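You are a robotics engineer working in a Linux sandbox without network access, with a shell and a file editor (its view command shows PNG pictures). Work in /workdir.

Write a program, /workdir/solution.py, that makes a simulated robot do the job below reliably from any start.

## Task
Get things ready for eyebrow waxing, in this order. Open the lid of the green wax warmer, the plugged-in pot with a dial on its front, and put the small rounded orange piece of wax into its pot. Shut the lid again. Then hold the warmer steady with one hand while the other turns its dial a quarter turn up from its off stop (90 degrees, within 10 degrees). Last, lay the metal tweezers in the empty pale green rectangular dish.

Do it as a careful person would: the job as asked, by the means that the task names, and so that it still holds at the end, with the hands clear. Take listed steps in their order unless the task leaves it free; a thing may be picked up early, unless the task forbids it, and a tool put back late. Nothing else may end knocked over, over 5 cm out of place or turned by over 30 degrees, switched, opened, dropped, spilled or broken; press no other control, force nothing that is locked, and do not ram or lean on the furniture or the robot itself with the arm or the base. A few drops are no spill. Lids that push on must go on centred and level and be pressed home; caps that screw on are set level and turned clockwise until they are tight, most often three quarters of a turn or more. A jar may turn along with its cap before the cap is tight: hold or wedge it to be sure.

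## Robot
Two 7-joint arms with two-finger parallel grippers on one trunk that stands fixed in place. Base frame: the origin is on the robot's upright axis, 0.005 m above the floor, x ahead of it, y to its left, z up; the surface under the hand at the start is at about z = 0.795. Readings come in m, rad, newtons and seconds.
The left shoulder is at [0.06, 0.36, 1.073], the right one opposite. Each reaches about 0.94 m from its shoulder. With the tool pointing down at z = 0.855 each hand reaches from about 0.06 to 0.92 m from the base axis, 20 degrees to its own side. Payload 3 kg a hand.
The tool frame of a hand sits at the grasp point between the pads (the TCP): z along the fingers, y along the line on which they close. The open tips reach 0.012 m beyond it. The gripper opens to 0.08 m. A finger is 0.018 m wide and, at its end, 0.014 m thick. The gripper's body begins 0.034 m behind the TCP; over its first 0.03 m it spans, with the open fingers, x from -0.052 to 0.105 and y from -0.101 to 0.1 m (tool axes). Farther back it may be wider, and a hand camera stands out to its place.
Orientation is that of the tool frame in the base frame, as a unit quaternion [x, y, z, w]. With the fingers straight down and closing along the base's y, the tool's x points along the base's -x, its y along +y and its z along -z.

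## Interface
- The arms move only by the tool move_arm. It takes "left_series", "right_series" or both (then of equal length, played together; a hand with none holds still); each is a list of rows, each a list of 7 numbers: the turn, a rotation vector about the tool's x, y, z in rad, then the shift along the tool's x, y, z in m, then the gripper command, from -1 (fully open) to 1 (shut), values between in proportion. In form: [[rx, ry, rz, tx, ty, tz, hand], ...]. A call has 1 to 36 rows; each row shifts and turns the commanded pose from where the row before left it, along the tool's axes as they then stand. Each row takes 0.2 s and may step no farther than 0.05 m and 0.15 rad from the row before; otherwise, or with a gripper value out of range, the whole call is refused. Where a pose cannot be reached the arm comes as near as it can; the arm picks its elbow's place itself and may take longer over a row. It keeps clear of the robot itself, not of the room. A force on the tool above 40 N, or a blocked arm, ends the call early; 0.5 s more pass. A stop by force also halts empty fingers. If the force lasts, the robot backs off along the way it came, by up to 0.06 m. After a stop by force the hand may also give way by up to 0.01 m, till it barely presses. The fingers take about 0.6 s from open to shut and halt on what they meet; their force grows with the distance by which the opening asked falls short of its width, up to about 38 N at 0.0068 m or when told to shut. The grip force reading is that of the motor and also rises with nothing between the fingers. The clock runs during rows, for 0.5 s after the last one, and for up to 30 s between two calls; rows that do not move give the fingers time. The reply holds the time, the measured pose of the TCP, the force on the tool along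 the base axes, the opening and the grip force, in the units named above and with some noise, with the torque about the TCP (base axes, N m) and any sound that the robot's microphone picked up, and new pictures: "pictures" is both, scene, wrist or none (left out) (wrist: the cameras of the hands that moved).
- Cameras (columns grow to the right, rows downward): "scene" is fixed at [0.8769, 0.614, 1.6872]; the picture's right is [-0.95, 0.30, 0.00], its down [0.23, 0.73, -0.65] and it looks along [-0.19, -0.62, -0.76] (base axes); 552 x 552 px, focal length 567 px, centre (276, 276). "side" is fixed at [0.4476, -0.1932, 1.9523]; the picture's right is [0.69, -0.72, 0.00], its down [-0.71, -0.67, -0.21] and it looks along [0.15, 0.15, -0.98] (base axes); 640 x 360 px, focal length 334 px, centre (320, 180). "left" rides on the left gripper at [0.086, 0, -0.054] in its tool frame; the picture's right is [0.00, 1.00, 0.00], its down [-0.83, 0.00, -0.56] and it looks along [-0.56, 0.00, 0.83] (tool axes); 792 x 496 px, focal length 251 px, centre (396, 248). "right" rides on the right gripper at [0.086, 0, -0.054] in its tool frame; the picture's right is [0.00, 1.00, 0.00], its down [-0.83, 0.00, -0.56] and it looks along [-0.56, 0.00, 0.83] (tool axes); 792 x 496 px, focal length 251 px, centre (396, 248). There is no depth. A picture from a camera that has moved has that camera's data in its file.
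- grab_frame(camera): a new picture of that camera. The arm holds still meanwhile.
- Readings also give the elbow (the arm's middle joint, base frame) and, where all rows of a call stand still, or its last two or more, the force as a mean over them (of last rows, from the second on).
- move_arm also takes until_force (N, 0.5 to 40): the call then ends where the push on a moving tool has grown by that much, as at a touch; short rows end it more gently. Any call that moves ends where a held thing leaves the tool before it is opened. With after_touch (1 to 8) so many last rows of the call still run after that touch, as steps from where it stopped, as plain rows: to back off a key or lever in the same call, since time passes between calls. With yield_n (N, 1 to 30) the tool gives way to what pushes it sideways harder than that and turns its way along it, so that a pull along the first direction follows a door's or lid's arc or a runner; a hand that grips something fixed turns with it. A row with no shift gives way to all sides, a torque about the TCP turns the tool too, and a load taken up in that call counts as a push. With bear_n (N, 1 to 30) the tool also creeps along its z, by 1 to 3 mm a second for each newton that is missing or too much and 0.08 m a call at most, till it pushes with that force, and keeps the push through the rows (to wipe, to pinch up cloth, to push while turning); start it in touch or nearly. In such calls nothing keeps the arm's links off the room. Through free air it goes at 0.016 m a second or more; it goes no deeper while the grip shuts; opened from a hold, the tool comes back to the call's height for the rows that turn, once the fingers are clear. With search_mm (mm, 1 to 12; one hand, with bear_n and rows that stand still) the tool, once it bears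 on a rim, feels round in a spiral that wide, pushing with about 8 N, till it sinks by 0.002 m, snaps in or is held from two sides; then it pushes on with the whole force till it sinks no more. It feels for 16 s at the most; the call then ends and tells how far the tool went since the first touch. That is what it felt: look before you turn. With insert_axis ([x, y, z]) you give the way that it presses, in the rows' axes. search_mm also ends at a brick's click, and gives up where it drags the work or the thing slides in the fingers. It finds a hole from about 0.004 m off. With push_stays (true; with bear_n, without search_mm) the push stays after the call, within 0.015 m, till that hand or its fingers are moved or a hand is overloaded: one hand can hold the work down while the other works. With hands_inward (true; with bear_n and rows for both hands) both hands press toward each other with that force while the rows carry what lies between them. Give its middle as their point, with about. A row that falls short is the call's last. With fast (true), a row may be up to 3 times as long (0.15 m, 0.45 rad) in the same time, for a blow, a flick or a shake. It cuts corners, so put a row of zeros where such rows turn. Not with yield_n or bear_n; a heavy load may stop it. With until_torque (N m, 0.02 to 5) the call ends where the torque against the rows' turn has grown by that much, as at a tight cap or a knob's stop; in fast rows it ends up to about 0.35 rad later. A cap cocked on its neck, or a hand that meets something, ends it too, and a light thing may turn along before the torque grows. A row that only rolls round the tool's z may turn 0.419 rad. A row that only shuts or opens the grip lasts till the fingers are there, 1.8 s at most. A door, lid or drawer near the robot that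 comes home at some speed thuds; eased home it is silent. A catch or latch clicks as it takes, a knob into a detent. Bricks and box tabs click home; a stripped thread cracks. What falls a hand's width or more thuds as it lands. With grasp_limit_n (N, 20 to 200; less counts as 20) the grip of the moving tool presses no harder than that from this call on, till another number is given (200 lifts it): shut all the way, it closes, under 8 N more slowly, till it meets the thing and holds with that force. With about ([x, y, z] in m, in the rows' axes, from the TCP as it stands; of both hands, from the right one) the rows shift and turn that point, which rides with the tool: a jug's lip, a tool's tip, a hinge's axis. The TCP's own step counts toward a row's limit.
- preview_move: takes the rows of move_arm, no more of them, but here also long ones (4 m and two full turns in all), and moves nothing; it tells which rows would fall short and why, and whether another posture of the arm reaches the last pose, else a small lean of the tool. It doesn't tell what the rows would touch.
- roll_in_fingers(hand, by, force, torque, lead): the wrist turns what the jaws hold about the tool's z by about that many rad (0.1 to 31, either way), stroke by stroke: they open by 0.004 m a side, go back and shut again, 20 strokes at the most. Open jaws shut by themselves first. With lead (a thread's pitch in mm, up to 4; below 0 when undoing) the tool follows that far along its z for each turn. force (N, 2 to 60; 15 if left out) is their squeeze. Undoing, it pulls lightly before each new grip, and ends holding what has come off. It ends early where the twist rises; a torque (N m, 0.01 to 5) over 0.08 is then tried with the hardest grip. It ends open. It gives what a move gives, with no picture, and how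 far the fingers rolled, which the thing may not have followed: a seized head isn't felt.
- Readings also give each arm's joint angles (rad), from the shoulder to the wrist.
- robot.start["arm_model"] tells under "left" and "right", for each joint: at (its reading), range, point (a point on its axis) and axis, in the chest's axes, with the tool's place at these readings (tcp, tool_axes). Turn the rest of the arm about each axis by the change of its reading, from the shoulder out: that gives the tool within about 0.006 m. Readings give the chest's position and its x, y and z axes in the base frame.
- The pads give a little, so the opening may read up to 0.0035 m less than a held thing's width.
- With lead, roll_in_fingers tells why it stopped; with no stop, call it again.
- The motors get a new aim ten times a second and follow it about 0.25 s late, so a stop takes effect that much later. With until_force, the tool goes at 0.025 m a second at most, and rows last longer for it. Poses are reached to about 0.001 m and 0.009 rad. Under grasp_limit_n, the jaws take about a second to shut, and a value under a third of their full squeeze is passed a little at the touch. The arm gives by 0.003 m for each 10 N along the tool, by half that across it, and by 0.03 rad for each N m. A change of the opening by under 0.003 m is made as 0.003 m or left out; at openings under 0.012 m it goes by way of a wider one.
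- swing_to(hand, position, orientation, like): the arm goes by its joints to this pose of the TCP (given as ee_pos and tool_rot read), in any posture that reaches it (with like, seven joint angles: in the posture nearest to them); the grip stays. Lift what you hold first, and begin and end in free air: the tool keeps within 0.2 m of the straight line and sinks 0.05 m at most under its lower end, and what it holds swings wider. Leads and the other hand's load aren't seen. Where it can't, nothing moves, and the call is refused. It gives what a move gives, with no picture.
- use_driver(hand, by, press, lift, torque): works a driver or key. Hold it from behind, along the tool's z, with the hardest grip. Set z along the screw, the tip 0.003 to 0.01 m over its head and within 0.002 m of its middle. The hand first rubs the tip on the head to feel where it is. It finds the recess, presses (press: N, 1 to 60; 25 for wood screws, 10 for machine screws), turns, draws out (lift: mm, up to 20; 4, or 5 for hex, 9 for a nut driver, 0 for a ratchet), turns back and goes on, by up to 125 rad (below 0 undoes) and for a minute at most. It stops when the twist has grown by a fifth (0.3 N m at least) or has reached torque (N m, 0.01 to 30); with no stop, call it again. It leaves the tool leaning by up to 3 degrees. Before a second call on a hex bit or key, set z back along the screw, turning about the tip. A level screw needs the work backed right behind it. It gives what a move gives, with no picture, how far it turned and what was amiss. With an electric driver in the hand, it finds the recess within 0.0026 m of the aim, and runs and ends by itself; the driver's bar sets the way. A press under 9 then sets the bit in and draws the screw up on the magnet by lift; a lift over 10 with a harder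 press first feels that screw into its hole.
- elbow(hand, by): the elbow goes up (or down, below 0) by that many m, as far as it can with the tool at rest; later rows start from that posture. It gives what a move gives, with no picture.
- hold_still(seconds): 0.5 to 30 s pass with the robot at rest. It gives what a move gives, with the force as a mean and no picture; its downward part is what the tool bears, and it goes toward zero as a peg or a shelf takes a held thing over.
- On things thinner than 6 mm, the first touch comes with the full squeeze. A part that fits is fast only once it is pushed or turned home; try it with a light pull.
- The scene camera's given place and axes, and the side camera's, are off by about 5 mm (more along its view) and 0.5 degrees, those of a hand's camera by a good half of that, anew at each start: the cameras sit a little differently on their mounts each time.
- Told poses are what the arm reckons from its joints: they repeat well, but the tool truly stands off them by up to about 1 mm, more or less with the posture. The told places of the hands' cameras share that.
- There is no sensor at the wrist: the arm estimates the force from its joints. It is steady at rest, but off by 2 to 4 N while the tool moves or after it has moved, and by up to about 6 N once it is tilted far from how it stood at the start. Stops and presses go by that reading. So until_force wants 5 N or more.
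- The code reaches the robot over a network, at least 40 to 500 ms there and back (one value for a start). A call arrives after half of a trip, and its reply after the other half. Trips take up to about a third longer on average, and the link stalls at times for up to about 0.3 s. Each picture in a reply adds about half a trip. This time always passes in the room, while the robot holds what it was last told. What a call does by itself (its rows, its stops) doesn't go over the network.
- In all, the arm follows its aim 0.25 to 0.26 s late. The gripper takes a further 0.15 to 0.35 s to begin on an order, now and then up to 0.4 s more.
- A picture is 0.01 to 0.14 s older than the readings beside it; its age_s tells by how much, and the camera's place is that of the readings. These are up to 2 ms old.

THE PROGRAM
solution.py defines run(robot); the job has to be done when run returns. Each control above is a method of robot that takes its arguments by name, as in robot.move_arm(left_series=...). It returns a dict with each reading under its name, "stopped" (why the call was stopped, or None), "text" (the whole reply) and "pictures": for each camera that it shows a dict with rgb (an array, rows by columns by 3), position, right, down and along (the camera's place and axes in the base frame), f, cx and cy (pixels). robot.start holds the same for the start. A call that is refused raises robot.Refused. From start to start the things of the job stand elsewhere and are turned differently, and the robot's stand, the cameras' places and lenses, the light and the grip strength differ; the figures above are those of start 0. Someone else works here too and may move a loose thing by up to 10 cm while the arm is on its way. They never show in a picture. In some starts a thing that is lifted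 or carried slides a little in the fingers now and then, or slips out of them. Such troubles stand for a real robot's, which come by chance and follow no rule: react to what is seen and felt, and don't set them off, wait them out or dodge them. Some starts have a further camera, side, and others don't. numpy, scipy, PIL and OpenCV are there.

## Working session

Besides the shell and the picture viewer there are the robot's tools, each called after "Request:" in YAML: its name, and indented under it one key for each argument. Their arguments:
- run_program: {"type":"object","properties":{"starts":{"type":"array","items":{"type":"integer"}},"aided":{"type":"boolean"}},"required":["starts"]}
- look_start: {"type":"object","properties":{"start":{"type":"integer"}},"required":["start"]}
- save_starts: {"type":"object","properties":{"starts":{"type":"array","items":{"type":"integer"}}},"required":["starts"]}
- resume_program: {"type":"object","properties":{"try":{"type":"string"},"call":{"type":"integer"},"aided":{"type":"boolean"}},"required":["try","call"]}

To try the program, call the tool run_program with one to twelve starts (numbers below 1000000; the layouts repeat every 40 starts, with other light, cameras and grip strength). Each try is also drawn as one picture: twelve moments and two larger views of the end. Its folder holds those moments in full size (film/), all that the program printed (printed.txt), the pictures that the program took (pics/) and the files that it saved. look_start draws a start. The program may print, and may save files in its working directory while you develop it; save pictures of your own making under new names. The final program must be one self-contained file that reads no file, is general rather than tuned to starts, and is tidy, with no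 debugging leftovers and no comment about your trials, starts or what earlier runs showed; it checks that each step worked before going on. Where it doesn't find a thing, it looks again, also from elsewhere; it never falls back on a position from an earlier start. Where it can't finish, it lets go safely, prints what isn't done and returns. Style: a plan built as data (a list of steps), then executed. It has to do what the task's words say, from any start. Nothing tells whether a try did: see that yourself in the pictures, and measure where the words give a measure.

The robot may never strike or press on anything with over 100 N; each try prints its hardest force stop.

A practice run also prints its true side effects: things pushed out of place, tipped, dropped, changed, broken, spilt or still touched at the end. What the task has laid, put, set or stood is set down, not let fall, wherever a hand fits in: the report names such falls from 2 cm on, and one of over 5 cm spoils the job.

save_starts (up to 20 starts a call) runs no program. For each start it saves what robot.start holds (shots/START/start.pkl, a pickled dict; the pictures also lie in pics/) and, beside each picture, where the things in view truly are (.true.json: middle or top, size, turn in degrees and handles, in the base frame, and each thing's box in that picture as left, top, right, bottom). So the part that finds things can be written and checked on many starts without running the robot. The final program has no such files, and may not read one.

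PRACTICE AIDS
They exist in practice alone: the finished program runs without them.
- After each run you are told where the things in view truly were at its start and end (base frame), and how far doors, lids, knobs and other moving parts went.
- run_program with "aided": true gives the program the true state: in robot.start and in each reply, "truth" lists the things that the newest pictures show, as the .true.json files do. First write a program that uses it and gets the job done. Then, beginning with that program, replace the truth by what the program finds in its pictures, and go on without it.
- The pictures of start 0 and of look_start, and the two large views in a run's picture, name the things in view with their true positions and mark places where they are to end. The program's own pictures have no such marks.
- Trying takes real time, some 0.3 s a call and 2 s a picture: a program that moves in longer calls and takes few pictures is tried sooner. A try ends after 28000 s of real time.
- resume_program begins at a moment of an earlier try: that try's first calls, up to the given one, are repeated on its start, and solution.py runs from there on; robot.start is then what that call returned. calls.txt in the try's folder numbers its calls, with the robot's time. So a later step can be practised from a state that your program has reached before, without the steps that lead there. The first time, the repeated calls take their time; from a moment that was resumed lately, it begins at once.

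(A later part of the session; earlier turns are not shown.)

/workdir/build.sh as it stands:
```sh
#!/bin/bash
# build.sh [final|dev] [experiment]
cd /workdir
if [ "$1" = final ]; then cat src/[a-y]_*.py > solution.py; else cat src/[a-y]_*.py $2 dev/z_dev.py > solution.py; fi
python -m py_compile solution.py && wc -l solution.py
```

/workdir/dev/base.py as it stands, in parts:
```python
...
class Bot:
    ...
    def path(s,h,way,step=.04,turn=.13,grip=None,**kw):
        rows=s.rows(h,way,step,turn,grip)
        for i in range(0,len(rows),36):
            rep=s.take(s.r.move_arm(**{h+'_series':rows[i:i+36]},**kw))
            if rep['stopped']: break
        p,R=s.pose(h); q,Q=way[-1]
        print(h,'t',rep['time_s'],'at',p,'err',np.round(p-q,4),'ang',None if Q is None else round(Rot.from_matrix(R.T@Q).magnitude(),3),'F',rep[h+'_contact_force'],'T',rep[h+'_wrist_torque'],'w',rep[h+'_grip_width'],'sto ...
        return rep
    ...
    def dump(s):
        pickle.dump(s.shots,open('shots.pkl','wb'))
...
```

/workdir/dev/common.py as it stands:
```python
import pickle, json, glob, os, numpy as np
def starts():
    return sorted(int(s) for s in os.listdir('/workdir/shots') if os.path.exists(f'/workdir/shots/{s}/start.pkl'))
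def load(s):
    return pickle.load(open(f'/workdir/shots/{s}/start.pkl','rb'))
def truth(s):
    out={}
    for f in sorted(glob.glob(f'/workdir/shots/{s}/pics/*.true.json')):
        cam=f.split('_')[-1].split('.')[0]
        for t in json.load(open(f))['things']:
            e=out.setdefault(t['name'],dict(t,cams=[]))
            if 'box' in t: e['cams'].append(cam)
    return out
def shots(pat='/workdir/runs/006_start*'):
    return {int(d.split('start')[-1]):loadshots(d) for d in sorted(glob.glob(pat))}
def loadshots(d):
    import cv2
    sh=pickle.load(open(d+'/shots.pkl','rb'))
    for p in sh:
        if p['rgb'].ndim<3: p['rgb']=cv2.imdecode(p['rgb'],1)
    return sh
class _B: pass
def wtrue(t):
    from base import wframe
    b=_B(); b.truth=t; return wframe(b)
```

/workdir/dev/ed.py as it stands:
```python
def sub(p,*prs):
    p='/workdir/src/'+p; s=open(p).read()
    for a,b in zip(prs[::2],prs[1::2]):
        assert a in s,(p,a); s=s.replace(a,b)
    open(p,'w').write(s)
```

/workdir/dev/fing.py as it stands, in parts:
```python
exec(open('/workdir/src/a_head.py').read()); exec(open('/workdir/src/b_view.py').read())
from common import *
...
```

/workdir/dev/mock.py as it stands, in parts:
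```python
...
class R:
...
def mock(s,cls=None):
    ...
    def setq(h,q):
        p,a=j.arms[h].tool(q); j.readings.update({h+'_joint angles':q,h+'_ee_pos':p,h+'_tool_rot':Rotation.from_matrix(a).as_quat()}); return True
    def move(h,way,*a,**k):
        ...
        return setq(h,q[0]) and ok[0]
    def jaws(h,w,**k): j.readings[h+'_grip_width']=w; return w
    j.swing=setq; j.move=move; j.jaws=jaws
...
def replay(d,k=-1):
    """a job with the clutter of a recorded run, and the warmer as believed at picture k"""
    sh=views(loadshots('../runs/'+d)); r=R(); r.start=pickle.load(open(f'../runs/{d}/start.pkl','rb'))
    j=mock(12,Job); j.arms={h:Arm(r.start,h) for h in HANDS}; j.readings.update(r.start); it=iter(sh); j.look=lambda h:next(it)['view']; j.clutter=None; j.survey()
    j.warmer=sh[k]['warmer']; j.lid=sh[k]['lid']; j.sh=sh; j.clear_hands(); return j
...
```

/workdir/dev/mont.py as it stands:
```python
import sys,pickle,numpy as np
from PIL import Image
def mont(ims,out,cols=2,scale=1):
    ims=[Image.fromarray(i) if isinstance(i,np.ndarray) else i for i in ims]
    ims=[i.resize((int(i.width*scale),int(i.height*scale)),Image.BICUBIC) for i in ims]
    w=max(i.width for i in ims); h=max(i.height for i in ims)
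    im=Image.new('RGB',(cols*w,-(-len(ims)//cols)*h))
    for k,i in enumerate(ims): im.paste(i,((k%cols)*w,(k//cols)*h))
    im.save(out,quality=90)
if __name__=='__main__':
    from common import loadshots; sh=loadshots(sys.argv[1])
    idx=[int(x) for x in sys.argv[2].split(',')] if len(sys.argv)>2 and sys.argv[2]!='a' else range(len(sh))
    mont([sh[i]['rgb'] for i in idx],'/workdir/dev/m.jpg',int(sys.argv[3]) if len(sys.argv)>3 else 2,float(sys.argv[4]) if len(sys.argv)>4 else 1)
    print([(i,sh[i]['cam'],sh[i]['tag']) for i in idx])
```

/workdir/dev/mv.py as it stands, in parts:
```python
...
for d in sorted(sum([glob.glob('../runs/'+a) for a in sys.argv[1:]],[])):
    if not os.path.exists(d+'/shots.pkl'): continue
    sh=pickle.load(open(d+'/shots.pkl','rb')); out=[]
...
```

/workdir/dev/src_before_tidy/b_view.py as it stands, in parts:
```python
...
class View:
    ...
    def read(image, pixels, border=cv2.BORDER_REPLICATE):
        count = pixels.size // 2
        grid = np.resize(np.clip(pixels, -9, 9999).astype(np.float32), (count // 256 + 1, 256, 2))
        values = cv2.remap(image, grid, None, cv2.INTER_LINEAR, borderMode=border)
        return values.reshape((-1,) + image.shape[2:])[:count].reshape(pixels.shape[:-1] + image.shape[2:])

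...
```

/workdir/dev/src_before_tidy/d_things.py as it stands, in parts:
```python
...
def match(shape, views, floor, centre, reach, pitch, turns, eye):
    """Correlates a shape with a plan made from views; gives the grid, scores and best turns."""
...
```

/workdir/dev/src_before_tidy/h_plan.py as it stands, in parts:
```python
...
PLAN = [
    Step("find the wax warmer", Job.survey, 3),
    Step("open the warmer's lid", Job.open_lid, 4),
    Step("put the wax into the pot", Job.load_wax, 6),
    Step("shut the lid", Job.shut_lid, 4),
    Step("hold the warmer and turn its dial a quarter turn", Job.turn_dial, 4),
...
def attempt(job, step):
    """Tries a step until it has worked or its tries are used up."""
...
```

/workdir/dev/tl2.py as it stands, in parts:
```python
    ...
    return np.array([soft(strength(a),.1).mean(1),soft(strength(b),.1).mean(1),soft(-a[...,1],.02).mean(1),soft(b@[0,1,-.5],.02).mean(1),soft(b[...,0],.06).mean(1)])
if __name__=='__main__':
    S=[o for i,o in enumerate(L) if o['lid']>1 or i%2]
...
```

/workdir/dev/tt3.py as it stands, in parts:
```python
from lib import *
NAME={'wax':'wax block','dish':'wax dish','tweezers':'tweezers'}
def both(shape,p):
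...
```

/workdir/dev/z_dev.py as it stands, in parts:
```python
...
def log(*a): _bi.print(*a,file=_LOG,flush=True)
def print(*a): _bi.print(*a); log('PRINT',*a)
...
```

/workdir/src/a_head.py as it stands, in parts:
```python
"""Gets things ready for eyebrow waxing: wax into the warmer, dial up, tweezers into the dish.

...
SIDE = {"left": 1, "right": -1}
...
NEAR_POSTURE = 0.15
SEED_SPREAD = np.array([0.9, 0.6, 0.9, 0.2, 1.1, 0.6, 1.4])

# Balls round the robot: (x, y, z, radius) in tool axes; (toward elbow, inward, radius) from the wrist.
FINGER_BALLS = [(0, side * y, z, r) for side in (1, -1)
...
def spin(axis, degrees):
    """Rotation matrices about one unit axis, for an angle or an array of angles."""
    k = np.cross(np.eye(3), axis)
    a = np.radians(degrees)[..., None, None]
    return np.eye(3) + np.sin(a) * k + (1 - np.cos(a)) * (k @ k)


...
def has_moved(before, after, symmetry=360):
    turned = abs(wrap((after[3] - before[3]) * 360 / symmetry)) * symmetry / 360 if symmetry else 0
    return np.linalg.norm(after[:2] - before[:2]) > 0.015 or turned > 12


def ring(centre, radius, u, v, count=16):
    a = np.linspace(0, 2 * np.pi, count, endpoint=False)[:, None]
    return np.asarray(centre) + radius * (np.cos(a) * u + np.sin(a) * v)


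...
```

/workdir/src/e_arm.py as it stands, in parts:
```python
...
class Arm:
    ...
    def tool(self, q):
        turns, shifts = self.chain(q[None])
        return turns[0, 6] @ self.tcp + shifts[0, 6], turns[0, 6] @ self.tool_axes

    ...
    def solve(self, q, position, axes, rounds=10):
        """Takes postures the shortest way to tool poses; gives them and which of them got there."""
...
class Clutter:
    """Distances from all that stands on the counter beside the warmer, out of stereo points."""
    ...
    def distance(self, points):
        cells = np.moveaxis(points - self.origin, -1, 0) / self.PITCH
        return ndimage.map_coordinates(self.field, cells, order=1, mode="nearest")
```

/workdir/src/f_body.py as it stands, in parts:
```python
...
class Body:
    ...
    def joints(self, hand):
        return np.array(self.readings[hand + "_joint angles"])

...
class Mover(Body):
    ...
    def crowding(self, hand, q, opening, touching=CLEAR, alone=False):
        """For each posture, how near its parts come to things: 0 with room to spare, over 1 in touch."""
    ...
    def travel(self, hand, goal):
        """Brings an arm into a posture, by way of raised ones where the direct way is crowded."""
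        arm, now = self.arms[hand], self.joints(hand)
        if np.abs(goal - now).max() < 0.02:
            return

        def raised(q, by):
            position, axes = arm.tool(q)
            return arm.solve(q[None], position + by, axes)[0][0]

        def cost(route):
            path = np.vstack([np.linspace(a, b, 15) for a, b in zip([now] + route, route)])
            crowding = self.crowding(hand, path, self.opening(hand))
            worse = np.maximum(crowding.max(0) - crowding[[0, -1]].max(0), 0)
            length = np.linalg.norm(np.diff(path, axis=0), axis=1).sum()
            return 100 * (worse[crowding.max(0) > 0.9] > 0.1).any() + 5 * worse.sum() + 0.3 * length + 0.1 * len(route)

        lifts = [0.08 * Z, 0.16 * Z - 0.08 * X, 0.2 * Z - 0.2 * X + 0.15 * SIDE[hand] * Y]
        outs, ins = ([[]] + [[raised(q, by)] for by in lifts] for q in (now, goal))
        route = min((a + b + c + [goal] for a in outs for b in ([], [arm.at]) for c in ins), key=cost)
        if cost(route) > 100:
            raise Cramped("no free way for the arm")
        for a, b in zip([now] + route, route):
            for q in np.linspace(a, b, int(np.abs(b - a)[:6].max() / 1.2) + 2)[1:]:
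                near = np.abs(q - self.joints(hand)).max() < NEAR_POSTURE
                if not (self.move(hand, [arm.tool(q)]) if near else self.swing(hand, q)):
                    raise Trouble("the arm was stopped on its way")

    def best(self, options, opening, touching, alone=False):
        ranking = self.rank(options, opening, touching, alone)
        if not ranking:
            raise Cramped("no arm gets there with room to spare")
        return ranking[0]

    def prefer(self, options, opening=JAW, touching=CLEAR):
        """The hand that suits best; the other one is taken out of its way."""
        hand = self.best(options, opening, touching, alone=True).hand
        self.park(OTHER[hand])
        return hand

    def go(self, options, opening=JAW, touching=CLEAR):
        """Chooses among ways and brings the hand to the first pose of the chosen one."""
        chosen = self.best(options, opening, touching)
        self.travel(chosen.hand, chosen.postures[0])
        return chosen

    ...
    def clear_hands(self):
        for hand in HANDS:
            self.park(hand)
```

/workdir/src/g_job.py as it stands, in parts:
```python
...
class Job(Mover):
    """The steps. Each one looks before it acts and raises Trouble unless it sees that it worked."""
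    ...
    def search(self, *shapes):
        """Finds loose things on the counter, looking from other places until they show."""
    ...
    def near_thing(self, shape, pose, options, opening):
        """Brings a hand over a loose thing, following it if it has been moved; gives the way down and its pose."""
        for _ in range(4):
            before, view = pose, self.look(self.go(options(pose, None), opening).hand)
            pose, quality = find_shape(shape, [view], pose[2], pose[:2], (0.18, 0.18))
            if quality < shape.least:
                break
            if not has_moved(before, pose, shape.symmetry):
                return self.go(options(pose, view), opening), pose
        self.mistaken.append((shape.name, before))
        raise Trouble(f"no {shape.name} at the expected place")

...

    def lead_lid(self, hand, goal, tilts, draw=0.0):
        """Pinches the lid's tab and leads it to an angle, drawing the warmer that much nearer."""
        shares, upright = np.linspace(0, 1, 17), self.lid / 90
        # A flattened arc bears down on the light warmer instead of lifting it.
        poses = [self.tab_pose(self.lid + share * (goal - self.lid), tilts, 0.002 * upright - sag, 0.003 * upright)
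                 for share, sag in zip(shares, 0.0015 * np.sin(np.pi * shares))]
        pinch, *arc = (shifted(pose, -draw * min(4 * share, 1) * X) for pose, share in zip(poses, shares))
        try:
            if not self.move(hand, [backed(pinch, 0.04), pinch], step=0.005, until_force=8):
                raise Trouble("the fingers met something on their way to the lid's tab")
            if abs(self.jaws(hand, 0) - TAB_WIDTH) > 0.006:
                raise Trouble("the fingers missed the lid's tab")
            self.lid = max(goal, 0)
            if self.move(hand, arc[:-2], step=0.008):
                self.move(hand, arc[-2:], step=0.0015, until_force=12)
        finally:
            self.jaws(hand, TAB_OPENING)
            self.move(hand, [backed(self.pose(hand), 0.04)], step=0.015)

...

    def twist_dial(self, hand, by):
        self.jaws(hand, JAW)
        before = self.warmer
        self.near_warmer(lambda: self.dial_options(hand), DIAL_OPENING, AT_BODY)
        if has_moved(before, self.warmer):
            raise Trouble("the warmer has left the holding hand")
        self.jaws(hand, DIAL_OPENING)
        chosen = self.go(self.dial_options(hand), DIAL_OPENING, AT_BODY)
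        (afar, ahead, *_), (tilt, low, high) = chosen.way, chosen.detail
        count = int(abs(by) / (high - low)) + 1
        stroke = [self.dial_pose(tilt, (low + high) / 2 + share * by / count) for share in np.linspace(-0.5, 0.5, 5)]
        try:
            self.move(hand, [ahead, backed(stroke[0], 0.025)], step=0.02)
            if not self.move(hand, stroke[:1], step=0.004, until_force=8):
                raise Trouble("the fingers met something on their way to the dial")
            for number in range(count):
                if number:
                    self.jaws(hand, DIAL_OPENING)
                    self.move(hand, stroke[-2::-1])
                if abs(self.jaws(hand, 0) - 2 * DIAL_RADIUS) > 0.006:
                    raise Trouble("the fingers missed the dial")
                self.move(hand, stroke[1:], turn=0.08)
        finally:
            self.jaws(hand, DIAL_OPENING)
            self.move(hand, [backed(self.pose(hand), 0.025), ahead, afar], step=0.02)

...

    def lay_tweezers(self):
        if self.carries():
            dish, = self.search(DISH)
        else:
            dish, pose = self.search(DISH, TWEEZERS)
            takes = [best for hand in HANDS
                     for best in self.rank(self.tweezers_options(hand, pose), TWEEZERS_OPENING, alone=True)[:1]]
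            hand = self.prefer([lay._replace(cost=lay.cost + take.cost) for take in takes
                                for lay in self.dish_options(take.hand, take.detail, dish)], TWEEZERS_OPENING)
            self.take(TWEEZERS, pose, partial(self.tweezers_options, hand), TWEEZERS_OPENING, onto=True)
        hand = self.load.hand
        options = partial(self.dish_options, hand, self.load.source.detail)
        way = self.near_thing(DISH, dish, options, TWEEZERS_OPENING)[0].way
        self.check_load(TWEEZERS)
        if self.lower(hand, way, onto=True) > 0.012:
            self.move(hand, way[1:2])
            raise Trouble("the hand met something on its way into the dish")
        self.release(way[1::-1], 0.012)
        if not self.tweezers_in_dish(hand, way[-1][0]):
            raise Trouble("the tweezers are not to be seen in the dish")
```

```bash
cd /workdir/dev && cat > fm.py <<'E'
"""whole-job planner mock on recorded clutter maps with random loose things"""
from mock import *
import lib, glob, copy
def base(d):
    f=f'cache/{d}.pkl'
    if not os.path.exists(f):
        j=replay(d,8); os.makedirs('cache',exist_ok=True); pickle.dump((j.clutter.__dict__,j.warmer),open(f,'wb'))
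    return pickle.load(open(f,'rb'))
REL=[]
for s in starts():
    T=truth(s)
    try:
        O,Rw,yaw=wtrue(T); REL.append({n:np.array(T[m]['centre'][:2])-O[:2] for n,m in(('wax','wax block'),('tweezers','tweezers'),('dish','wax dish'))})
    except KeyError: pass
def trial(d,seed,steps):
    rng=np.random.default_rng(seed); cl,W=base(d)
    r=R(); r.start=pickle.load(open(f'../runs/{d}/start.pkl','rb')); j=Job(r); j.warmer=W.copy(); j.clutter=Clutter.__new__(Clutter); j.clutter.__dict__=cl
    rel=REL[rng.integers(len(REL))]; P={}
    for n in rel:
        for _ in range(99):
            a=rng.random()*6.28; xy=W[:2]+rel[n]+(rng.random()<.4)*.1*rng.random()*np.array([np.cos(a),np.sin(a)])
            if j.clutter.distance(np.array([[*xy,W[2]+.03]]))[0]>.02 and all(j.clutter.distance(ring([*xy,W[2]+.03],{'wax':.02,'tweezers':.04,'dish':.07}[n],X,Y))>.004): break
        P[n]=np.array([*xy,W[2],rng.random()*360*(n!='wax')])
    st=dict(dial=0,arm=0,out=[])
    def setq(h,q):
        p,a=j.arms[h].tool(q); j.readings.update({h+'_joint angles':q,h+'_ee_pos':p,h+'_tool_rot':Rotation.from_matrix(a).as_quat()})
        st['arm']=max(st['arm'],j.crowding(h,q[None],.04)[0,-1]*(st['dial']>0 or j.lid>50)*(not st.get('tw'))); return True
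    def move(h,way,*a,**k):
        q=j.joints(h)[None]
        for w in way: q,ok=j.arms[h].solve(q,*w); setq(h,q[0])
        return ok[0]
    def play(h,rows,**k):
        w=j.asked[h]; import inspect; fs=[f.function for f in inspect.stack(0)]
        if w==0: w=.03 if 'lead_lid' in fs else .022 if 'twist_dial' in fs else .02 if 'take' in fs else 0
        if w==.022: st['dial']=90
        if 'steady' in fs: st['tw']=1
        if 'lay_tweezers' in fs: st['tw']=0
        j.readings[h+'_grip_width']=w
    j.swing=setq; j.move=move; j.play=play; j.look=lambda h:None; j.see_warmer=lambda h:None; j.call=lambda *a,**k:None; j.survey=lambda:None
    lib.lid_angle=lambda *a:j.lid; lib.dial_angle=lambda *a:st['dial']
    def fs(shape,v,floor,*a,**k):
        if floor>W[2]+.02: return W.copy(),.9
        if floor>W[2]+.002: return P['dish'],.9
        return P[shape.name],.9
    lib.find_shape=fs; lib.print=lambda s:st['out'].append(s)
    j.clear_hands(); ok=True
    for i in steps:
        if i==2 and 1 not in steps: j.lid=92
        if i==6: st['dial']=90
        ok&=attempt(j,PLAN[i]._replace(tries=2))
    if st['out'] or st['arm']>.8: print(d,seed,'OK' if ok else 'FAIL',set(st['out']),'arm %.2f'%st['arm'],{n:P[n][[0,1,3]].round(2).tolist() for n in P},flush=True)
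    return j
if __name__=='__main__':
    part=int(sys.argv[1]); n=int(sys.argv[2]); steps=eval(sys.argv[3])
    ds=sorted({os.path.basename(d).split('_')[1]:os.path.basename(d) for g in('019','020','021','025','026') for d in glob.glob(f'../runs/{g}_*') if os.path.exists(d+'/shots.pkl')}.values())
    for i,d in enumerate(ds):
        if i%2==part:
            for k in range(n): trial(d,100*i+k,steps)
    print('tried',len(ds)*n//2)
E
(OMP_NUM_THREADS=1 timeout 560 python fm.py 0 8 "[2,6,7]" > o0.txt 2>&1 & OMP_NUM_THREADS=1 timeout 560 python fm.py 1 8 "[2,6,7]" > o1.txt 2>&1; wait); cat o0.txt o1.txt | cut -c1-260 | head -40
```

```text
tried 100
019_start9 307 OK set() arm 0.82 {'wax': [0.54, 0.03, 0.0], 'tweezers': [0.44, -0.07, 89.43], 'dish': [0.34, -0.31, 163.69]}
026_start204 1905 OK set() arm 0.82 {'wax': [0.6, 0.36, 0.0], 'tweezers': [0.48, 0.19, 218.99], 'dish': [0.44, -0.35, 350.51]}
tried 100
```

```bash
cd /workdir/dev && python - <<'E'
import re
s=open('fm.py').read()
s=s.replace("    st=dict(dial=0","    if os.environ.get('EXT'): P['dish'][:2]=W[0]-.4+rng.uniform(-.06,.03),rng.uniform(-.5,-.33); P['tweezers'][:2]=W[0]-.4+rng.uniform(-.08,.08),rng.uniform(-.1,.42)\n    st=dict(dial=0")
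open('fm.py','w').write(s)
E
cat > fm.sh <<'E'
#!/bin/bash
cd /workdir/dev; (OMP_NUM_THREADS=1 timeout 560 python fm.py 0 $1 "$2" > o0.txt 2>&1 & OMP_NUM_THREADS=1 timeout 560 python fm.py 1 $1 "$2" > o1.txt 2>&1; wait)
cat o0.txt o1.txt | sed 's/^[^ ]* [0-9]* //; s/ arm .*//' | sort | uniq -c
E
chmod +x fm.sh; python - <<'E'
from fm import *
for n in REL[0]: a=np.array([r[n] for r in REL]); print(n,a.min(0),a.max(0))
for n in ('wax block','tweezers','wax dish'): a=np.array([truth(s)[n]['centre'][:2] for s in starts() if n in truth(s)]); print(n,a.min(0),a.max(0))
E
time EXT=1 ./fm.sh 4 "[6,7]"
```

```text
wax [-0.5  -0.12] [-0.14  0.38]
tweezers [-0.49 -0.15] [-0.2   0.23]
dish [-0.49 -0.46] [-0.31 -0.02]
wax block [ 0.3  -0.09] [0.71 0.4 ]
tweezers [ 0.33 -0.21] [0.63 0.26]
wax dish [ 0.32 -0.47] [ 0.53 -0.05]
     10 FAIL {'lay the tweezers in the dish: no
      1 FAIL {'lay the tweezers in the dish: no free way for the arm'}
      1 FAIL {'take the hands away: no free way for the arm'}
      2 tried 50
real	1m16.961s
user	2m26.509s
sys	0m0.834s
```

```bash
cd /workdir/dev && cat o0.txt o1.txt | sed "s/{'wax': [^]]*],//; s/lay the tweezers in the dish: //" | cut -c1-190
```

```text
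019_start100 0 FAIL {'no arm gets there with room to spare'} arm 0.00  'tweezers': [0.39, 0.35, 195.7], 'dish': [0.38, -0.38, 308.67]}
020_start104 400 FAIL {'no arm gets there with room to spare'} arm 0.00  'tweezers': [0.38, 0.41, 302.2], 'dish': [0.35, -0.48, 10.36]}
021_start30 1202 FAIL {'no arm gets there with room to spare'} arm 0.00  'tweezers': [0.35, 0.34, 324.93], 'dish': [0.39, -0.49, 114.69]}
026_start220 2202 FAIL {'no arm gets there with room to spare'} arm 0.00  'tweezers': [0.49, 0.41, 122.72], 'dish': [0.38, -0.47, 336.84]}
026_start236 2401 FAIL {'no arm gets there with room to spare'} arm 0.00  'tweezers': [0.39, 0.39, 101.36], 'dish': [0.39, -0.47, 182.31]}
tried 50
019_start108 100 FAIL {'no arm gets there with room to spare'} arm 0.00  'tweezers': [0.48, 0.42, 247.74], 'dish': [0.46, -0.4, 226.54]}
021_start26 902 FAIL {'no arm gets there with room to spare'} arm 0.00  'tweezers': [0.38, 0.37, 244.87], 'dish': [0.38, -0.43, 283.85]}
021_start29 1103 FAIL {'no arm gets there with room to spare'} arm 0.00  'tweezers': [0.44, 0.36, 288.42], 'dish': [0.43, -0.45, 274.46]}
021_start31 1300 FAIL {'no arm gets there with room to spare'} arm 0.00  'tweezers': [0.38, 0.37, 186.8], 'dish': [0.43, -0.47, 155.77]}
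025_start106 1500 FAIL {'no arm gets there with room to spare'} arm 0.00  'tweezers': [0.33, 0.42, 242.98], 'dish': [0.37, -0.49, 253.76]}
026_start214 2102 FAIL {'no free way for the arm'} arm 0.00  'tweezers': [0.32, 0.36, 158.24], 'dish': [0.37, -0.41, 298.77]}
026_start214 2103 FAIL {'take the hands away: no free way for the arm'} arm 0.63  'tweezers': [0.35, -0.03, 305.43], 'dish': [0.4, -0.35, 167.83]}
tried 50
```

```bash
cd /workdir/dev && PYTHONPATH=. python - <<'E'
from ed import sub
sub('f_body.py',
'''        lifts = [0.08 * Z, 0.16 * Z - 0.08 * X, 0.2 * Z - 0.2 * X + 0.15 * SIDE[hand] * Y]
''','''        lifts = np.array(DETOURS) * [1, SIDE[hand], 1]
''',
'''        """The hand that suits best; the other one is taken out of its way."""
        hand = self.best(options, opening, touching, alone=True).hand
''','''        """The hand that suits best, if possible without reaching far across; the other is taken out of its way."""
        options = [option._replace(cost=option.cost + 10 * max(-SIDE[option.hand] * option.way[-1][0][1] - 0.25, 0))
                   for option in options]
        hand = self.best(options, opening, touching, alone=True).hand
''')
sub('a_head.py','''SEED_SPREAD = np.array([0.9, 0.6, 0.9, 0.2, 1.1, 0.6, 1.4])
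''','''SEED_SPREAD = np.array([0.9, 0.6, 0.9, 0.2, 1.1, 0.6, 1.4])
DETOURS = [(0, 0, 0.08), (-0.08, 0, 0.16), (-0.2, 0.15, 0.2), (0, 0.22, 0.01)]
''')
E
sed -i 's/rng.uniform(-.1,.42)/rng.uniform(-.1,.32)/' fm.py; EXT=1 ./fm.sh 8 "[6,7]"; cat o0.txt o1.txt | sed "s/{'wax': [^]]*],//; s/lay the tweezers in the dish: //" | cut -c1-190
```

```text
      3 OK set()
      2 tried 100
020_start104 400 OK set() arm 0.91  'tweezers': [0.38, 0.31, 302.2], 'dish': [0.35, -0.48, 10.36]}
tried 100
019_start9 301 OK set() arm 0.98  'tweezers': [0.38, 0.3, 5.05], 'dish': [0.43, -0.37, 355.47]}
025_start106 1506 OK set() arm 0.98  'tweezers': [0.37, 0.32, 302.98], 'dish': [0.33, -0.42, 303.67]}
tried 100
```

```bash
cd /workdir/dev && time ./fm.sh 2 "[1,2,3,4,5,6,7]"; cat o0.txt o1.txt | cut -c1-250 | head
```

```text
real	9m20.023s
user	17m22.714s
sys	1m1.275s
```

```bash
cd /workdir; ls runs/026_start200; for d in runs/026_*; do echo $d $(grep find_shape $d/log.txt | sed -n '1p;3p;5p;6p;8p;9p' | sed 's/.*find_shape \(..\)[a-z]* (array(\[ *\([^,]*\), *\([^,]*\),.*/\1 \2,\3/; s/ *,/,/'); done; grep -h "dial_angle" runs/026_*/log.txt | awk '{printf "%.1f ", $2}'; echo; for d in runs/026_*; do grep find_warmer $d/log.txt | sed 's/.*), \(0\...\).*/\1/' | sort | head -2 | tr '\n' ' '; echo -n "| "; done
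```

```text
calls.txt
film
film.png
log.txt
pics
printed.txt
shots.pkl
solution.py
start.pkl
runs/026_start200 wa 0.499,0.372 wa 0.502,0.373 di 0.431,-0.333 tw 0.434,0.157 tw 0.432,0.158 di 0.433,-0.333
runs/026_start203 wa 0.717,0.067 wa 0.717,0.068 di 0.489,-0.364 tw 0.41,-0.065 tw 0.407,-0.061 di 0.489,-0.361
runs/026_start204 wa 0.368,0.198 wa 0.367,0.198 di 0.487,-0.158 tw 0.401,0.101 tw 0.401,0.098 di 0.487,-0.157
runs/026_start213 wa 0.519,0.102 wa 0.517,0.103 di 0.399,-0.331 tw 0.413,-0.189 tw 0.413,-0.189 di 0.399,-0.329
runs/026_start214 wa 0.303,0.125 wa 0.301,0.125 di 0.352,-0.375 tw 0.488,-0.036 tw 0.486,-0.037 di 0.354,-0.378
runs/026_start220 wa 0.464,0.068 wa 0.464,0.067 di 0.446,-0.267 tw 0.49,-0.055 tw 0.491,-0.054 di 0.446,-0.264
runs/026_start225 wa 0.507,0.221 wa 0.507,0.222 di 0.417,-0.127 tw 0.472,0.13 tw 0.472,0.13 di 0.417,-0.127
runs/026_start236 wa 0.476,0.16 wa 0.475,0.161 di 0.475,-0.267 tw 0.541,0.156 tw 0.538,0.155 di 0.476,-0.266
-0.1 89.8 0.4 89.1 -0.4 90.0 0.2 88.3 -0.4 90.6 0.2 88.1 -0.1 91.2 -0.6 93.4 
0.53 0.53 | 0.49 0.50 | 0.50 0.50 | 0.46 0.47 | 0.48 0.50 | 0.49 0.53 | 0.52 0.53 | 0.47 0.47 | 
```

```bash
cd /workdir && python - <<'E'
import glob,re,collections
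D=collections.defaultdict(list)
for f in sorted(glob.glob('runs/01[4-9]_*/log.txt')+glob.glob('runs/02[0-9]_*/log.txt')):
    tag=None
    for l in open(f):
        m=re.match(r'\d+ pic \d+ \w+ (\S+)',l)
        if m: tag=m[1].split('/')[-1]
        m=re.search(r'find_shape (\w+) .*\), (0\.\d+)\)',l)
        if m: D[m[1],tag].append((round(float(m[2]),2),f[5:-8].replace('_start',':')))
        m=re.search(r'find_warmer .*\), (0\.\d+)\)',l)
        if m: D['warmer',tag].append((round(float(m[1]),2),f[5:-8].replace('_start',':')))
for k,v in sorted(D.items()): v.sort(); print(k,len(v),'med',v[len(v)//2][0],*[f'{a}@{b}' for a,b in v[:5]])
E
```

```text
('dish', 'lay_tweezers') 38 med 0.63 0.52@015:18 0.53@014:18 0.53@016:46 0.53@021:118 0.55@018:104
('dish', 'near_thing') 46 med 0.62 0.46@016:38 0.51@026:200 0.52@023:35 0.53@015:18 0.53@016:46
('dish', 'search') 56 med 0.75 0.62@023:35 0.65@023:5 0.66@023:117 0.68@014:18 0.68@015:18
('dish', 'tweezers_in_dish') 8 med 0.62 0.58@026:203 0.58@026:220 0.59@026:200 0.59@026:236 0.62@026:214
('tweezers', 'lay_tweezers') 38 med 0.79 0.65@016:38 0.65@019:13 0.67@021:118 0.7@015:32 0.71@018:54
('tweezers', 'near_thing') 78 med 0.82 0.43@022:29 0.44@022:29 0.5@022:29 0.5@022:29 0.52@022:29
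('tweezers', 'search') 58 med 0.83 0.74@025:106 0.75@018:54 0.75@023:5 0.76@024:26 0.77@023:35
('tweezers', 'take') 23 med 0.76 0.66@024:26 0.67@026:225 0.69@023:5 0.7@026:203 0.71@025:106
('tweezers', 'tweezers_in_dish') 8 med 0.82 0.66@026:213 0.66@026:214 0.77@026:220 0.81@026:225 0.82@026:200
('warmer', 'see_warmer') 548 med 0.58 0.3@018:108 0.33@018:108 0.45@020:119 0.47@019:119 0.47@026:236
('warmer', 'survey') 98 med 0.54 0.33@015:38 0.37@016:38 0.46@018:108 0.46@019:119 0.46@020:119
('wax', 'near_thing') 61 med 0.96 0.85@023:117 0.85@023:35 0.88@023:117 0.91@023:26 0.94@023:117
('wax', 'search') 62 med 0.96 0.78@023:35 0.81@023:26 0.81@023:35 0.83@023:117 0.9@023:26
('wax', 'see_warmer') 60 med 0.92 0.08@023:26 0.08@023:26 0.09@023:26 0.1@024:26 0.25@023:5
('wax', 'take') 29 med 0.96 0.76@023:35 0.77@024:26 0.83@023:26 0.83@023:26 0.83@023:26
```

```bash
cd /workdir/dev && PYTHONPATH=. python - <<'E'
from ed import sub
sub('g_job.py',
'''            if quality < shape.least:
                break
            if not has_moved(before, pose, shape.symmetry):
                return self.go(options(pose, view), opening), pose
''','''            if quality > shape.least - 0.06 and not has_moved(before, pose, shape.symmetry):
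                return self.go(options(pose, view), opening), pose
            if quality < shape.least:
                break
''')
E
cat > e9.py <<'E'

# beliefs shifted by up to 10 cm, as if the thing had been moved after it was seen
_rng=np.random.default_rng(5); _se=Job.search; _n=[0]
def _search(self,*shapes):
    out=_se(self,*shapes); _n[0]+=1
    if _n[0]>2: return out
    r=np.random.default_rng(int(self.warmer[0]*1e4)+_n[0])
    return [p+[*(0.1*spin(Z,r.uniform(70,290))@X),r.uniform(-30,30)] for p in out]
Job.search=_search
def _shift(f,d):
    done=[]
    def _w(self):
        if not done: done.append(1); self.clear_hands(); self.warmer=self.warmer+d
        return f(self)
    return _w
for _i,_d in((1,[-.07,.07,0,12]),(2,[-.09,0,0,-12]),(3,[-.03,-.05,0,0]),(4,[-.02,.09,0,10])): PLAN[_i]=PLAN[_i]._replace(action=_shift(PLAN[_i].action,_d))
E
cd .. && ./build.sh dev dev/e9.py
```

```text
1376 solution.py
```

Request:
run_program:
  starts: [38,6,12]
  aided: true

```text
start 38: the program crashed; ended at 108 s after 60 calls; force stops 0; side effects: none; picture: runs/027_start38/film.png
truly, at the start (base frame, m): wax warmer lid middle [0.853, -0.12, 0.935], turned to 14.1 degrees (shut 0.0, open 100.0); wax block middle [0.562, -0.031, 0.818], turned -177.0 degrees; wax warmer middle [0.846, -0.119, 0.858], turned -97.0 degrees; wax warmer dial middle [0.762, -0.099, 0.85], turned to 0.0 degrees (shut 0.0, open 140.0); tweezers middle [0.46, -0.136, 0.812], turned 92.0 degrees; wax dish middle [0.361, -0.377, 0.818], turned 94.0 degrees; dabber dish middle [0.61, -0.221, 0.899], slid to -0.0 (shut 0.0, open 0.004); makeup mirror head middle [0.84, -0.36, 1.041], turned to 0.0 degrees (shut 0.0, open 40.0); gel pot lid middle [0.597,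 -0.33, 0.836], turned -97.0 degrees; polish remover dabber middle [0.61, -0.221, 0.851], turned -97.0 degrees; first false fingernail middle [0.589, -0.398, 0.829], turned -97.0 degrees; second false fingernail middle [0.587, -0.414, 0.829], turned -97.0 degrees; third false fingernail middle [0.585, -0.43, 0.829], turned -97.0 degrees; gel polish pot middle [0.597, -0.33, 0.82], turned -97.0 degrees; fourth false fingernail middle [0.583, -0.446, 0.829], turned -97.0 degrees; fifth false fingernail middle [0.581, -0.461, 0.829], turned -97.0 degrees
truly, at the end (base frame, m): wax warmer lid middle [0.928, -0.128, 0.979], turned to 92.7 degrees (shut 0.0, open 100.0); wax block middle [0.562, -0.031, 0.818], turned -177.0 degrees; wax warmer middle [0.846, -0.119, 0.858], turned -96.0 degrees; wax warmer dial middle [0.762, -0.1, 0.85], turned to 0.0 degrees (shut 0.0, open 140.0); tweezers middle [0.46, -0.136, 0.812], turned 92.0 degrees; wax dish middle [0.361, -0.377, 0.818], turned 94.0 degrees; dabber dish middle [0.61, -0.221, 0.899], slid to -0.0 (shut 0.0, open 0.004); polish remover dabber middle [0.61, -0.221, 0.851], turned -97.0 degrees; gel pot lid middle [0.597, -0.33, 0.836], turned -97.0 degrees; gel polish pot middle [0.597, -0.33, 0.82], turned -97.0 degrees; first false fingernail middle [0.589, -0.398, 0.829], turned -97.0 degrees; hot roller middle [0.686, 0.207, 0.84], turned -97.0 degrees; spare toothbrush head middle [0.668, 0.331, 0.847], turned -97.0 degrees; second false fingernail middle [0.587, -0.414, 0.829], turned -97.0 degrees; hot roller middle [0.676, 0.127, 0.84], turned -97.0 degrees; third false fingernail middle [0.585, -0.43, 0.829], turned -97.0 degrees
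truly, parts that move: wax warmer lid turns from 0 (shut) to 100 (open) degrees: 14.1 at the start, 14.1 to 92.7 on the way, 92.7 at the end; wax warmer dial turns from 0 (shut) to 140 (open) degrees: 0 at the start, 0 to 0 on the way, 0 at the end; dabber dish slides from 0 (shut) to 4 (open) mm: -0 at the start, -0 to -0 on the way, -0 at the end; makeup mirror head turns from 0 (shut) to 40 (open) degrees: 0 at the start, 0 to 0 on the way, 0 at the end; roller set lid turns from 0 (shut) to 92 (open) degrees: -0 at the start, -0 to -0 on the way, -0 at the end; roller set switch turns from -11 (shut) to 11 (open) degrees: -11 at the start, -11 to -11 on the way, -11 at the end; mirror light button slides from 0 (shut) to 2 (open) mm: -0 at the start, -0 to -0 on the way, -0 at the end; sanitizer start button slides from 0 (shut) to 2 (open) mm: -0 at the start, -0 to -0 on the way, -0 at the end
open the warmer's lid: no arm gets there with room to spare
Traceback (most recent call last):
  File "solution.py", line 1374, in run
    try: _run(robot)
         ~~~~^^^^^^^
  File "solution.py", line 1303, in run
    if not attempt(job, step):
           ~~~~~~~^^^^^^^^^^^
  File "solution.py", line 1292, in attempt
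    step.action(job)
    ~~~~~~~~~~~^^^^^
  File "solution.py", line 1322, in _w
    return f(self)
  File "solution.py", line 1096, in load_wax
    pose, = self.search(WAX)
            ~~~~~~~~~~~^^^^^
  File "solution.py", line 1313, in _search
    out=_se(self,*shapes); _n[0]+=1
                           ^^^^^^^^
TypeError: can only concatenate str (not "int") to str

start 6: the program crashed; ended at 93 s after 48 calls; force stops 0; side effects: none; picture: runs/027_start6/film.png
truly, at the start (base frame, m): wax warmer lid middle [0.79, -0.129, 0.92], turned to 11.0 degrees (shut 0.0, open 100.0); wax block middle [0.349, 0.134, 0.807], turned -154.0 degrees; wax warmer middle [0.785, -0.128, 0.847], turned -96.0 degrees; wax warmer dial middle [0.701, -0.109, 0.839], turned to 0.0 degrees (shut 0.0, open 140.0); tweezers middle [0.333, 0.042, 0.801], turned -140.0 degrees; wax dish middle [0.318, -0.473, 0.807], turned -94.0 degrees; makeup mirror head middle [0.782, -0.369, 1.03], turned to 0.0 degrees (shut 0.0, open 40.0); dabber dish middle [0.55, -0.233, 0.888], slid to -0.0 (shut 0.0, open 0.004); roller set lid middle [0.819, 0.16, 0.888], turned to -0.0 degrees (shut 0.0, open 92.0); hot roller middle [0.612, 0.116, 0.829], turned -96.0 degrees; hot roller middle [0.663, 0.151, 0.829], turned -96.0 degrees; hot roller middle [0.621, 0.196, 0.829], turned -96.0 degrees; roller set switch middle [0.735, 0.099, 0.819], turned to -11.0 degrees (shut -11.0, open 11.0); gel pot lid middle [0.538, -0.342, 0.825], turned -96.0 degrees; polish remover dabber middle [0.55, -0.233, 0.84], turned -96.0 degrees; hot roller middle [0.672, 0.23, 0.829], turned -96.0 degrees
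truly, at the end (base frame, m): wax warmer lid middle [0.864, -0.136, 0.968], turned to 89.4 degrees (shut 0.0, open 100.0); wax block middle [0.349, 0.134, 0.807], turned -154.0 degrees; wax warmer middle [0.786, -0.128, 0.847], turned -96.0 degrees; wax warmer dial middle [0.701, -0.11, 0.839], turned to 0.0 degrees (shut 0.0, open 140.0); tweezers middle [0.333, 0.042, 0.801], turned -140.0 degrees; wax dish middle [0.318, -0.473, 0.807], turned -94.0 degrees; dabber dish middle [0.55, -0.233, 0.888], slid to -0.0 (shut 0.0, open 0.004); polish remover dabber middle [0.55, -0.233, 0.84], turned -96.0 degrees; gel pot lid middle [0.538, -0.342, 0.825], turned -96.0 degrees; hot roller middle [0.621, 0.196, 0.829], turned -96.0 degrees; spare toothbrush head middle [0.602, 0.32, 0.836], turned -96.0 degrees; gel polish pot middle [0.538, -0.342, 0.809], turned -96.0 degrees; hot roller middle [0.612, 0.116, 0.829], turned -96.0 degrees; spare toothbrush head middle [0.605, 0.35, 0.836], turned -96.0 degrees; first false fingernail middle [0.531, -0.41, 0.818], turned -96.0 degrees; nail gel brush middle [0.602, -0.309, 0.803], turned -1.0 degrees
truly, parts that move: wax warmer lid turns from 0 (shut) to 100 (open) degrees: 11 at the start, 11 to 89.4 on the way, 89.4 at the end; wax warmer dial turns from 0 (shut) to 140 (open) degrees: 0 at the start, 0 to 0 on the way, 0 at the end; makeup mirror head turns from 0 (shut) to 40 (open) degrees: 0 at the start, 0 to 0 on the way, 0 at the end; dabber dish slides from 0 (shut) to 4 (open) mm: -0 at the start, -0 to -0 on the way, -0 at the end; roller set lid turns from 0 (shut) to 92 (open) degrees: -0 at the start, -0 to -0 on the way, -0 at the end; roller set switch turns from -11 (shut) to 11 (open) degrees: -11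 at the start, -11 to -11 on the way, -11 at the end; sanitizer start button slides from 0 (shut) to 2 (open) mm: -0 at the start, -0 to -0 on the way, -0 at the end; mirror light button slides from 0 (shut) to 2 (open) mm: -0 at the start, -0 to -0 on the way, -0 at the end
Traceback (most recent call last):
  File "solution.py", line 1374, in run
    try: _run(robot)
         ~~~~^^^^^^^
  File "solution.py", line 1303, in run
    if not attempt(job, step):
           ~~~~~~~^^^^^^^^^^^
  File "solution.py", line 1292, in attempt
    step.action(job)
    ~~~~~~~~~~~^^^^^
  File "solution.py", line 1322, in _w
    return f(self)
  File "solution.py", line 1096, in load_wax
    pose, = self.search(WAX)
            ~~~~~~~~~~~^^^^^
  File "solution.py", line 1313, in _search
    out=_se(self,*shapes); _n[0]+=1
                           ^^^^^^^^
TypeError: can only concatenate str (not "int") to str

start 12: the program crashed; ended at 103 s after 52 calls; force stops 0; side effects: none; picture: runs/027_start12/film.png
truly, at the start (base frame, m): wax warmer lid middle [0.806, 0.02, 0.902], turned to -0.0 degrees (shut 0.0, open 100.0); wax block middle [0.403, 0.177, 0.802], turned 119.0 degrees; wax warmer middle [0.803, 0.019, 0.842], turned -86.0 degrees; wax warmer dial middle [0.716, 0.023, 0.834], turned to 0.0 degrees (shut 0.0, open 140.0); tweezers middle [0.489, 0.092, 0.796], turned 42.0 degrees; wax dish middle [0.452, -0.049, 0.802], turned 163.0 degrees; makeup mirror head middle [0.843, -0.218, 1.025], turned to 0.0 degrees (shut 0.0, open 40.0); dabber dish middle [0.591, -0.125, 0.883], slid to -0.0 (shut 0.0, open 0.004); polish remover dabber middle [0.591, -0.125, 0.835], turned -86.0 degrees; gel pot lid middle [0.598, -0.235, 0.82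], turned -86.0 degrees; gel polish pot middle [0.598, -0.235, 0.804], turned -86.0 degrees; nail gel brush middle [0.655, -0.191, 0.798], turned 9.0 degrees; first false fingernail middle [0.603, -0.303, 0.813], turned -86.0 degrees; first false fingernail middle [0.653, -0.3, 0.813], turned -86.0 degrees; second false fingernail middle [0.604, -0.319, 0.813], turned -86.0 degrees; second false fingernail middle [0.654, -0.316, 0.813], turned -86.0 degrees
truly, at the end (base frame, m): wax warmer lid middle [0.889, 0.024, 0.962], turned to 93.6 degrees (shut 0.0, open 100.0); wax block middle [0.403, 0.177, 0.802], turned 119.0 degrees; wax warmer middle [0.806, 0.019, 0.842], turned -86.0 degrees; wax warmer dial middle [0.719, 0.023, 0.834], turned to 0.0 degrees (shut 0.0, open 140.0); tweezers middle [0.489, 0.092, 0.796], turned 42.0 degrees; wax dish middle [0.452, -0.049, 0.802], turned 163.0 degrees; dabber dish middle [0.591, -0.125, 0.883], slid to -0.0 (shut 0.0, open 0.004); hot roller middle [0.59, 0.229, 0.824], turned -86.0 degrees; polish remover dabber middle [0.591, -0.125, 0.835], turned -86.0 degrees; gel pot lid middle [0.598, -0.235, 0.82], turned -86.0 degrees; hot roller middle [0.584, 0.309, 0.824], turned -86.0 degrees; gel polish pot middle [0.598, -0.235, 0.804], turned -86.0 degrees; first false fingernail middle [0.603, -0.303, 0.813], turned -86.0 degrees; hot roller middle [0.634, 0.272, 0.824], turned -86.0 degrees; second false fingernail middle [0.604, -0.319, 0.813], turned -86.0 degrees; third false fingernail middle [0.605, -0.335, 0.813], turned -86.0 degrees
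truly, parts that move: wax warmer lid turns from 0 (shut) to 100 (open) degrees: -0 at the start, -0 to 93.6 on the way, 93.6 at the end; wax warmer dial turns from 0 (shut) to 140 (open) degrees: 0 at the start, 0 to 0 on the way, 0 at the end; makeup mirror head turns from 0 (shut) to 40 (open) degrees: 0 at the start, 0 to 0 on the way, 0 at the end; dabber dish slides from 0 (shut) to 4 (open) mm: -0 at the start, -0 to -0 on the way, -0 at the end; roller set switch turns from -11 (shut) to 11 (open) degrees: -11 at the start, -11 to -11 on the way, -11 at the end; mirror light button slides from 0 (shut) to 2 (open) mm: -0 at the start, -0 to -0 on the way, -0 at the end; roller set lid turns from 0 (shut) to 92 (open) degrees: -0 at the start, -0 to -0 on the way, -0 at the end
Traceback (most recent call last):
  File "solution.py", line 1374, in run
    try: _run(robot)
         ~~~~^^^^^^^
  File "solution.py", line 1303, in run
    if not attempt(job, step):
           ~~~~~~~^^^^^^^^^^^
  File "solution.py", line 1292, in attempt
    step.action(job)
    ~~~~~~~~~~~^^^^^
  File "solution.py", line 1322, in _w
    return f(self)
  File "solution.py", line 1096, in load_wax
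    pose, = self.search(WAX)
            ~~~~~~~~~~~^^^^^
  File "solution.py", line 1313, in _search
    out=_se(self,*shapes); _n[0]+=1
                           ^^^^^^^^
TypeError: can only concatenate str (not "int") to str
```

```bash
cd /workdir && sed -i 's/_n\[/_cnt[/g; s/_n=\[0\]/_cnt=[0]/' dev/e9.py && ./build.sh dev dev/e9.py
```

```text
1376 solution.py
```

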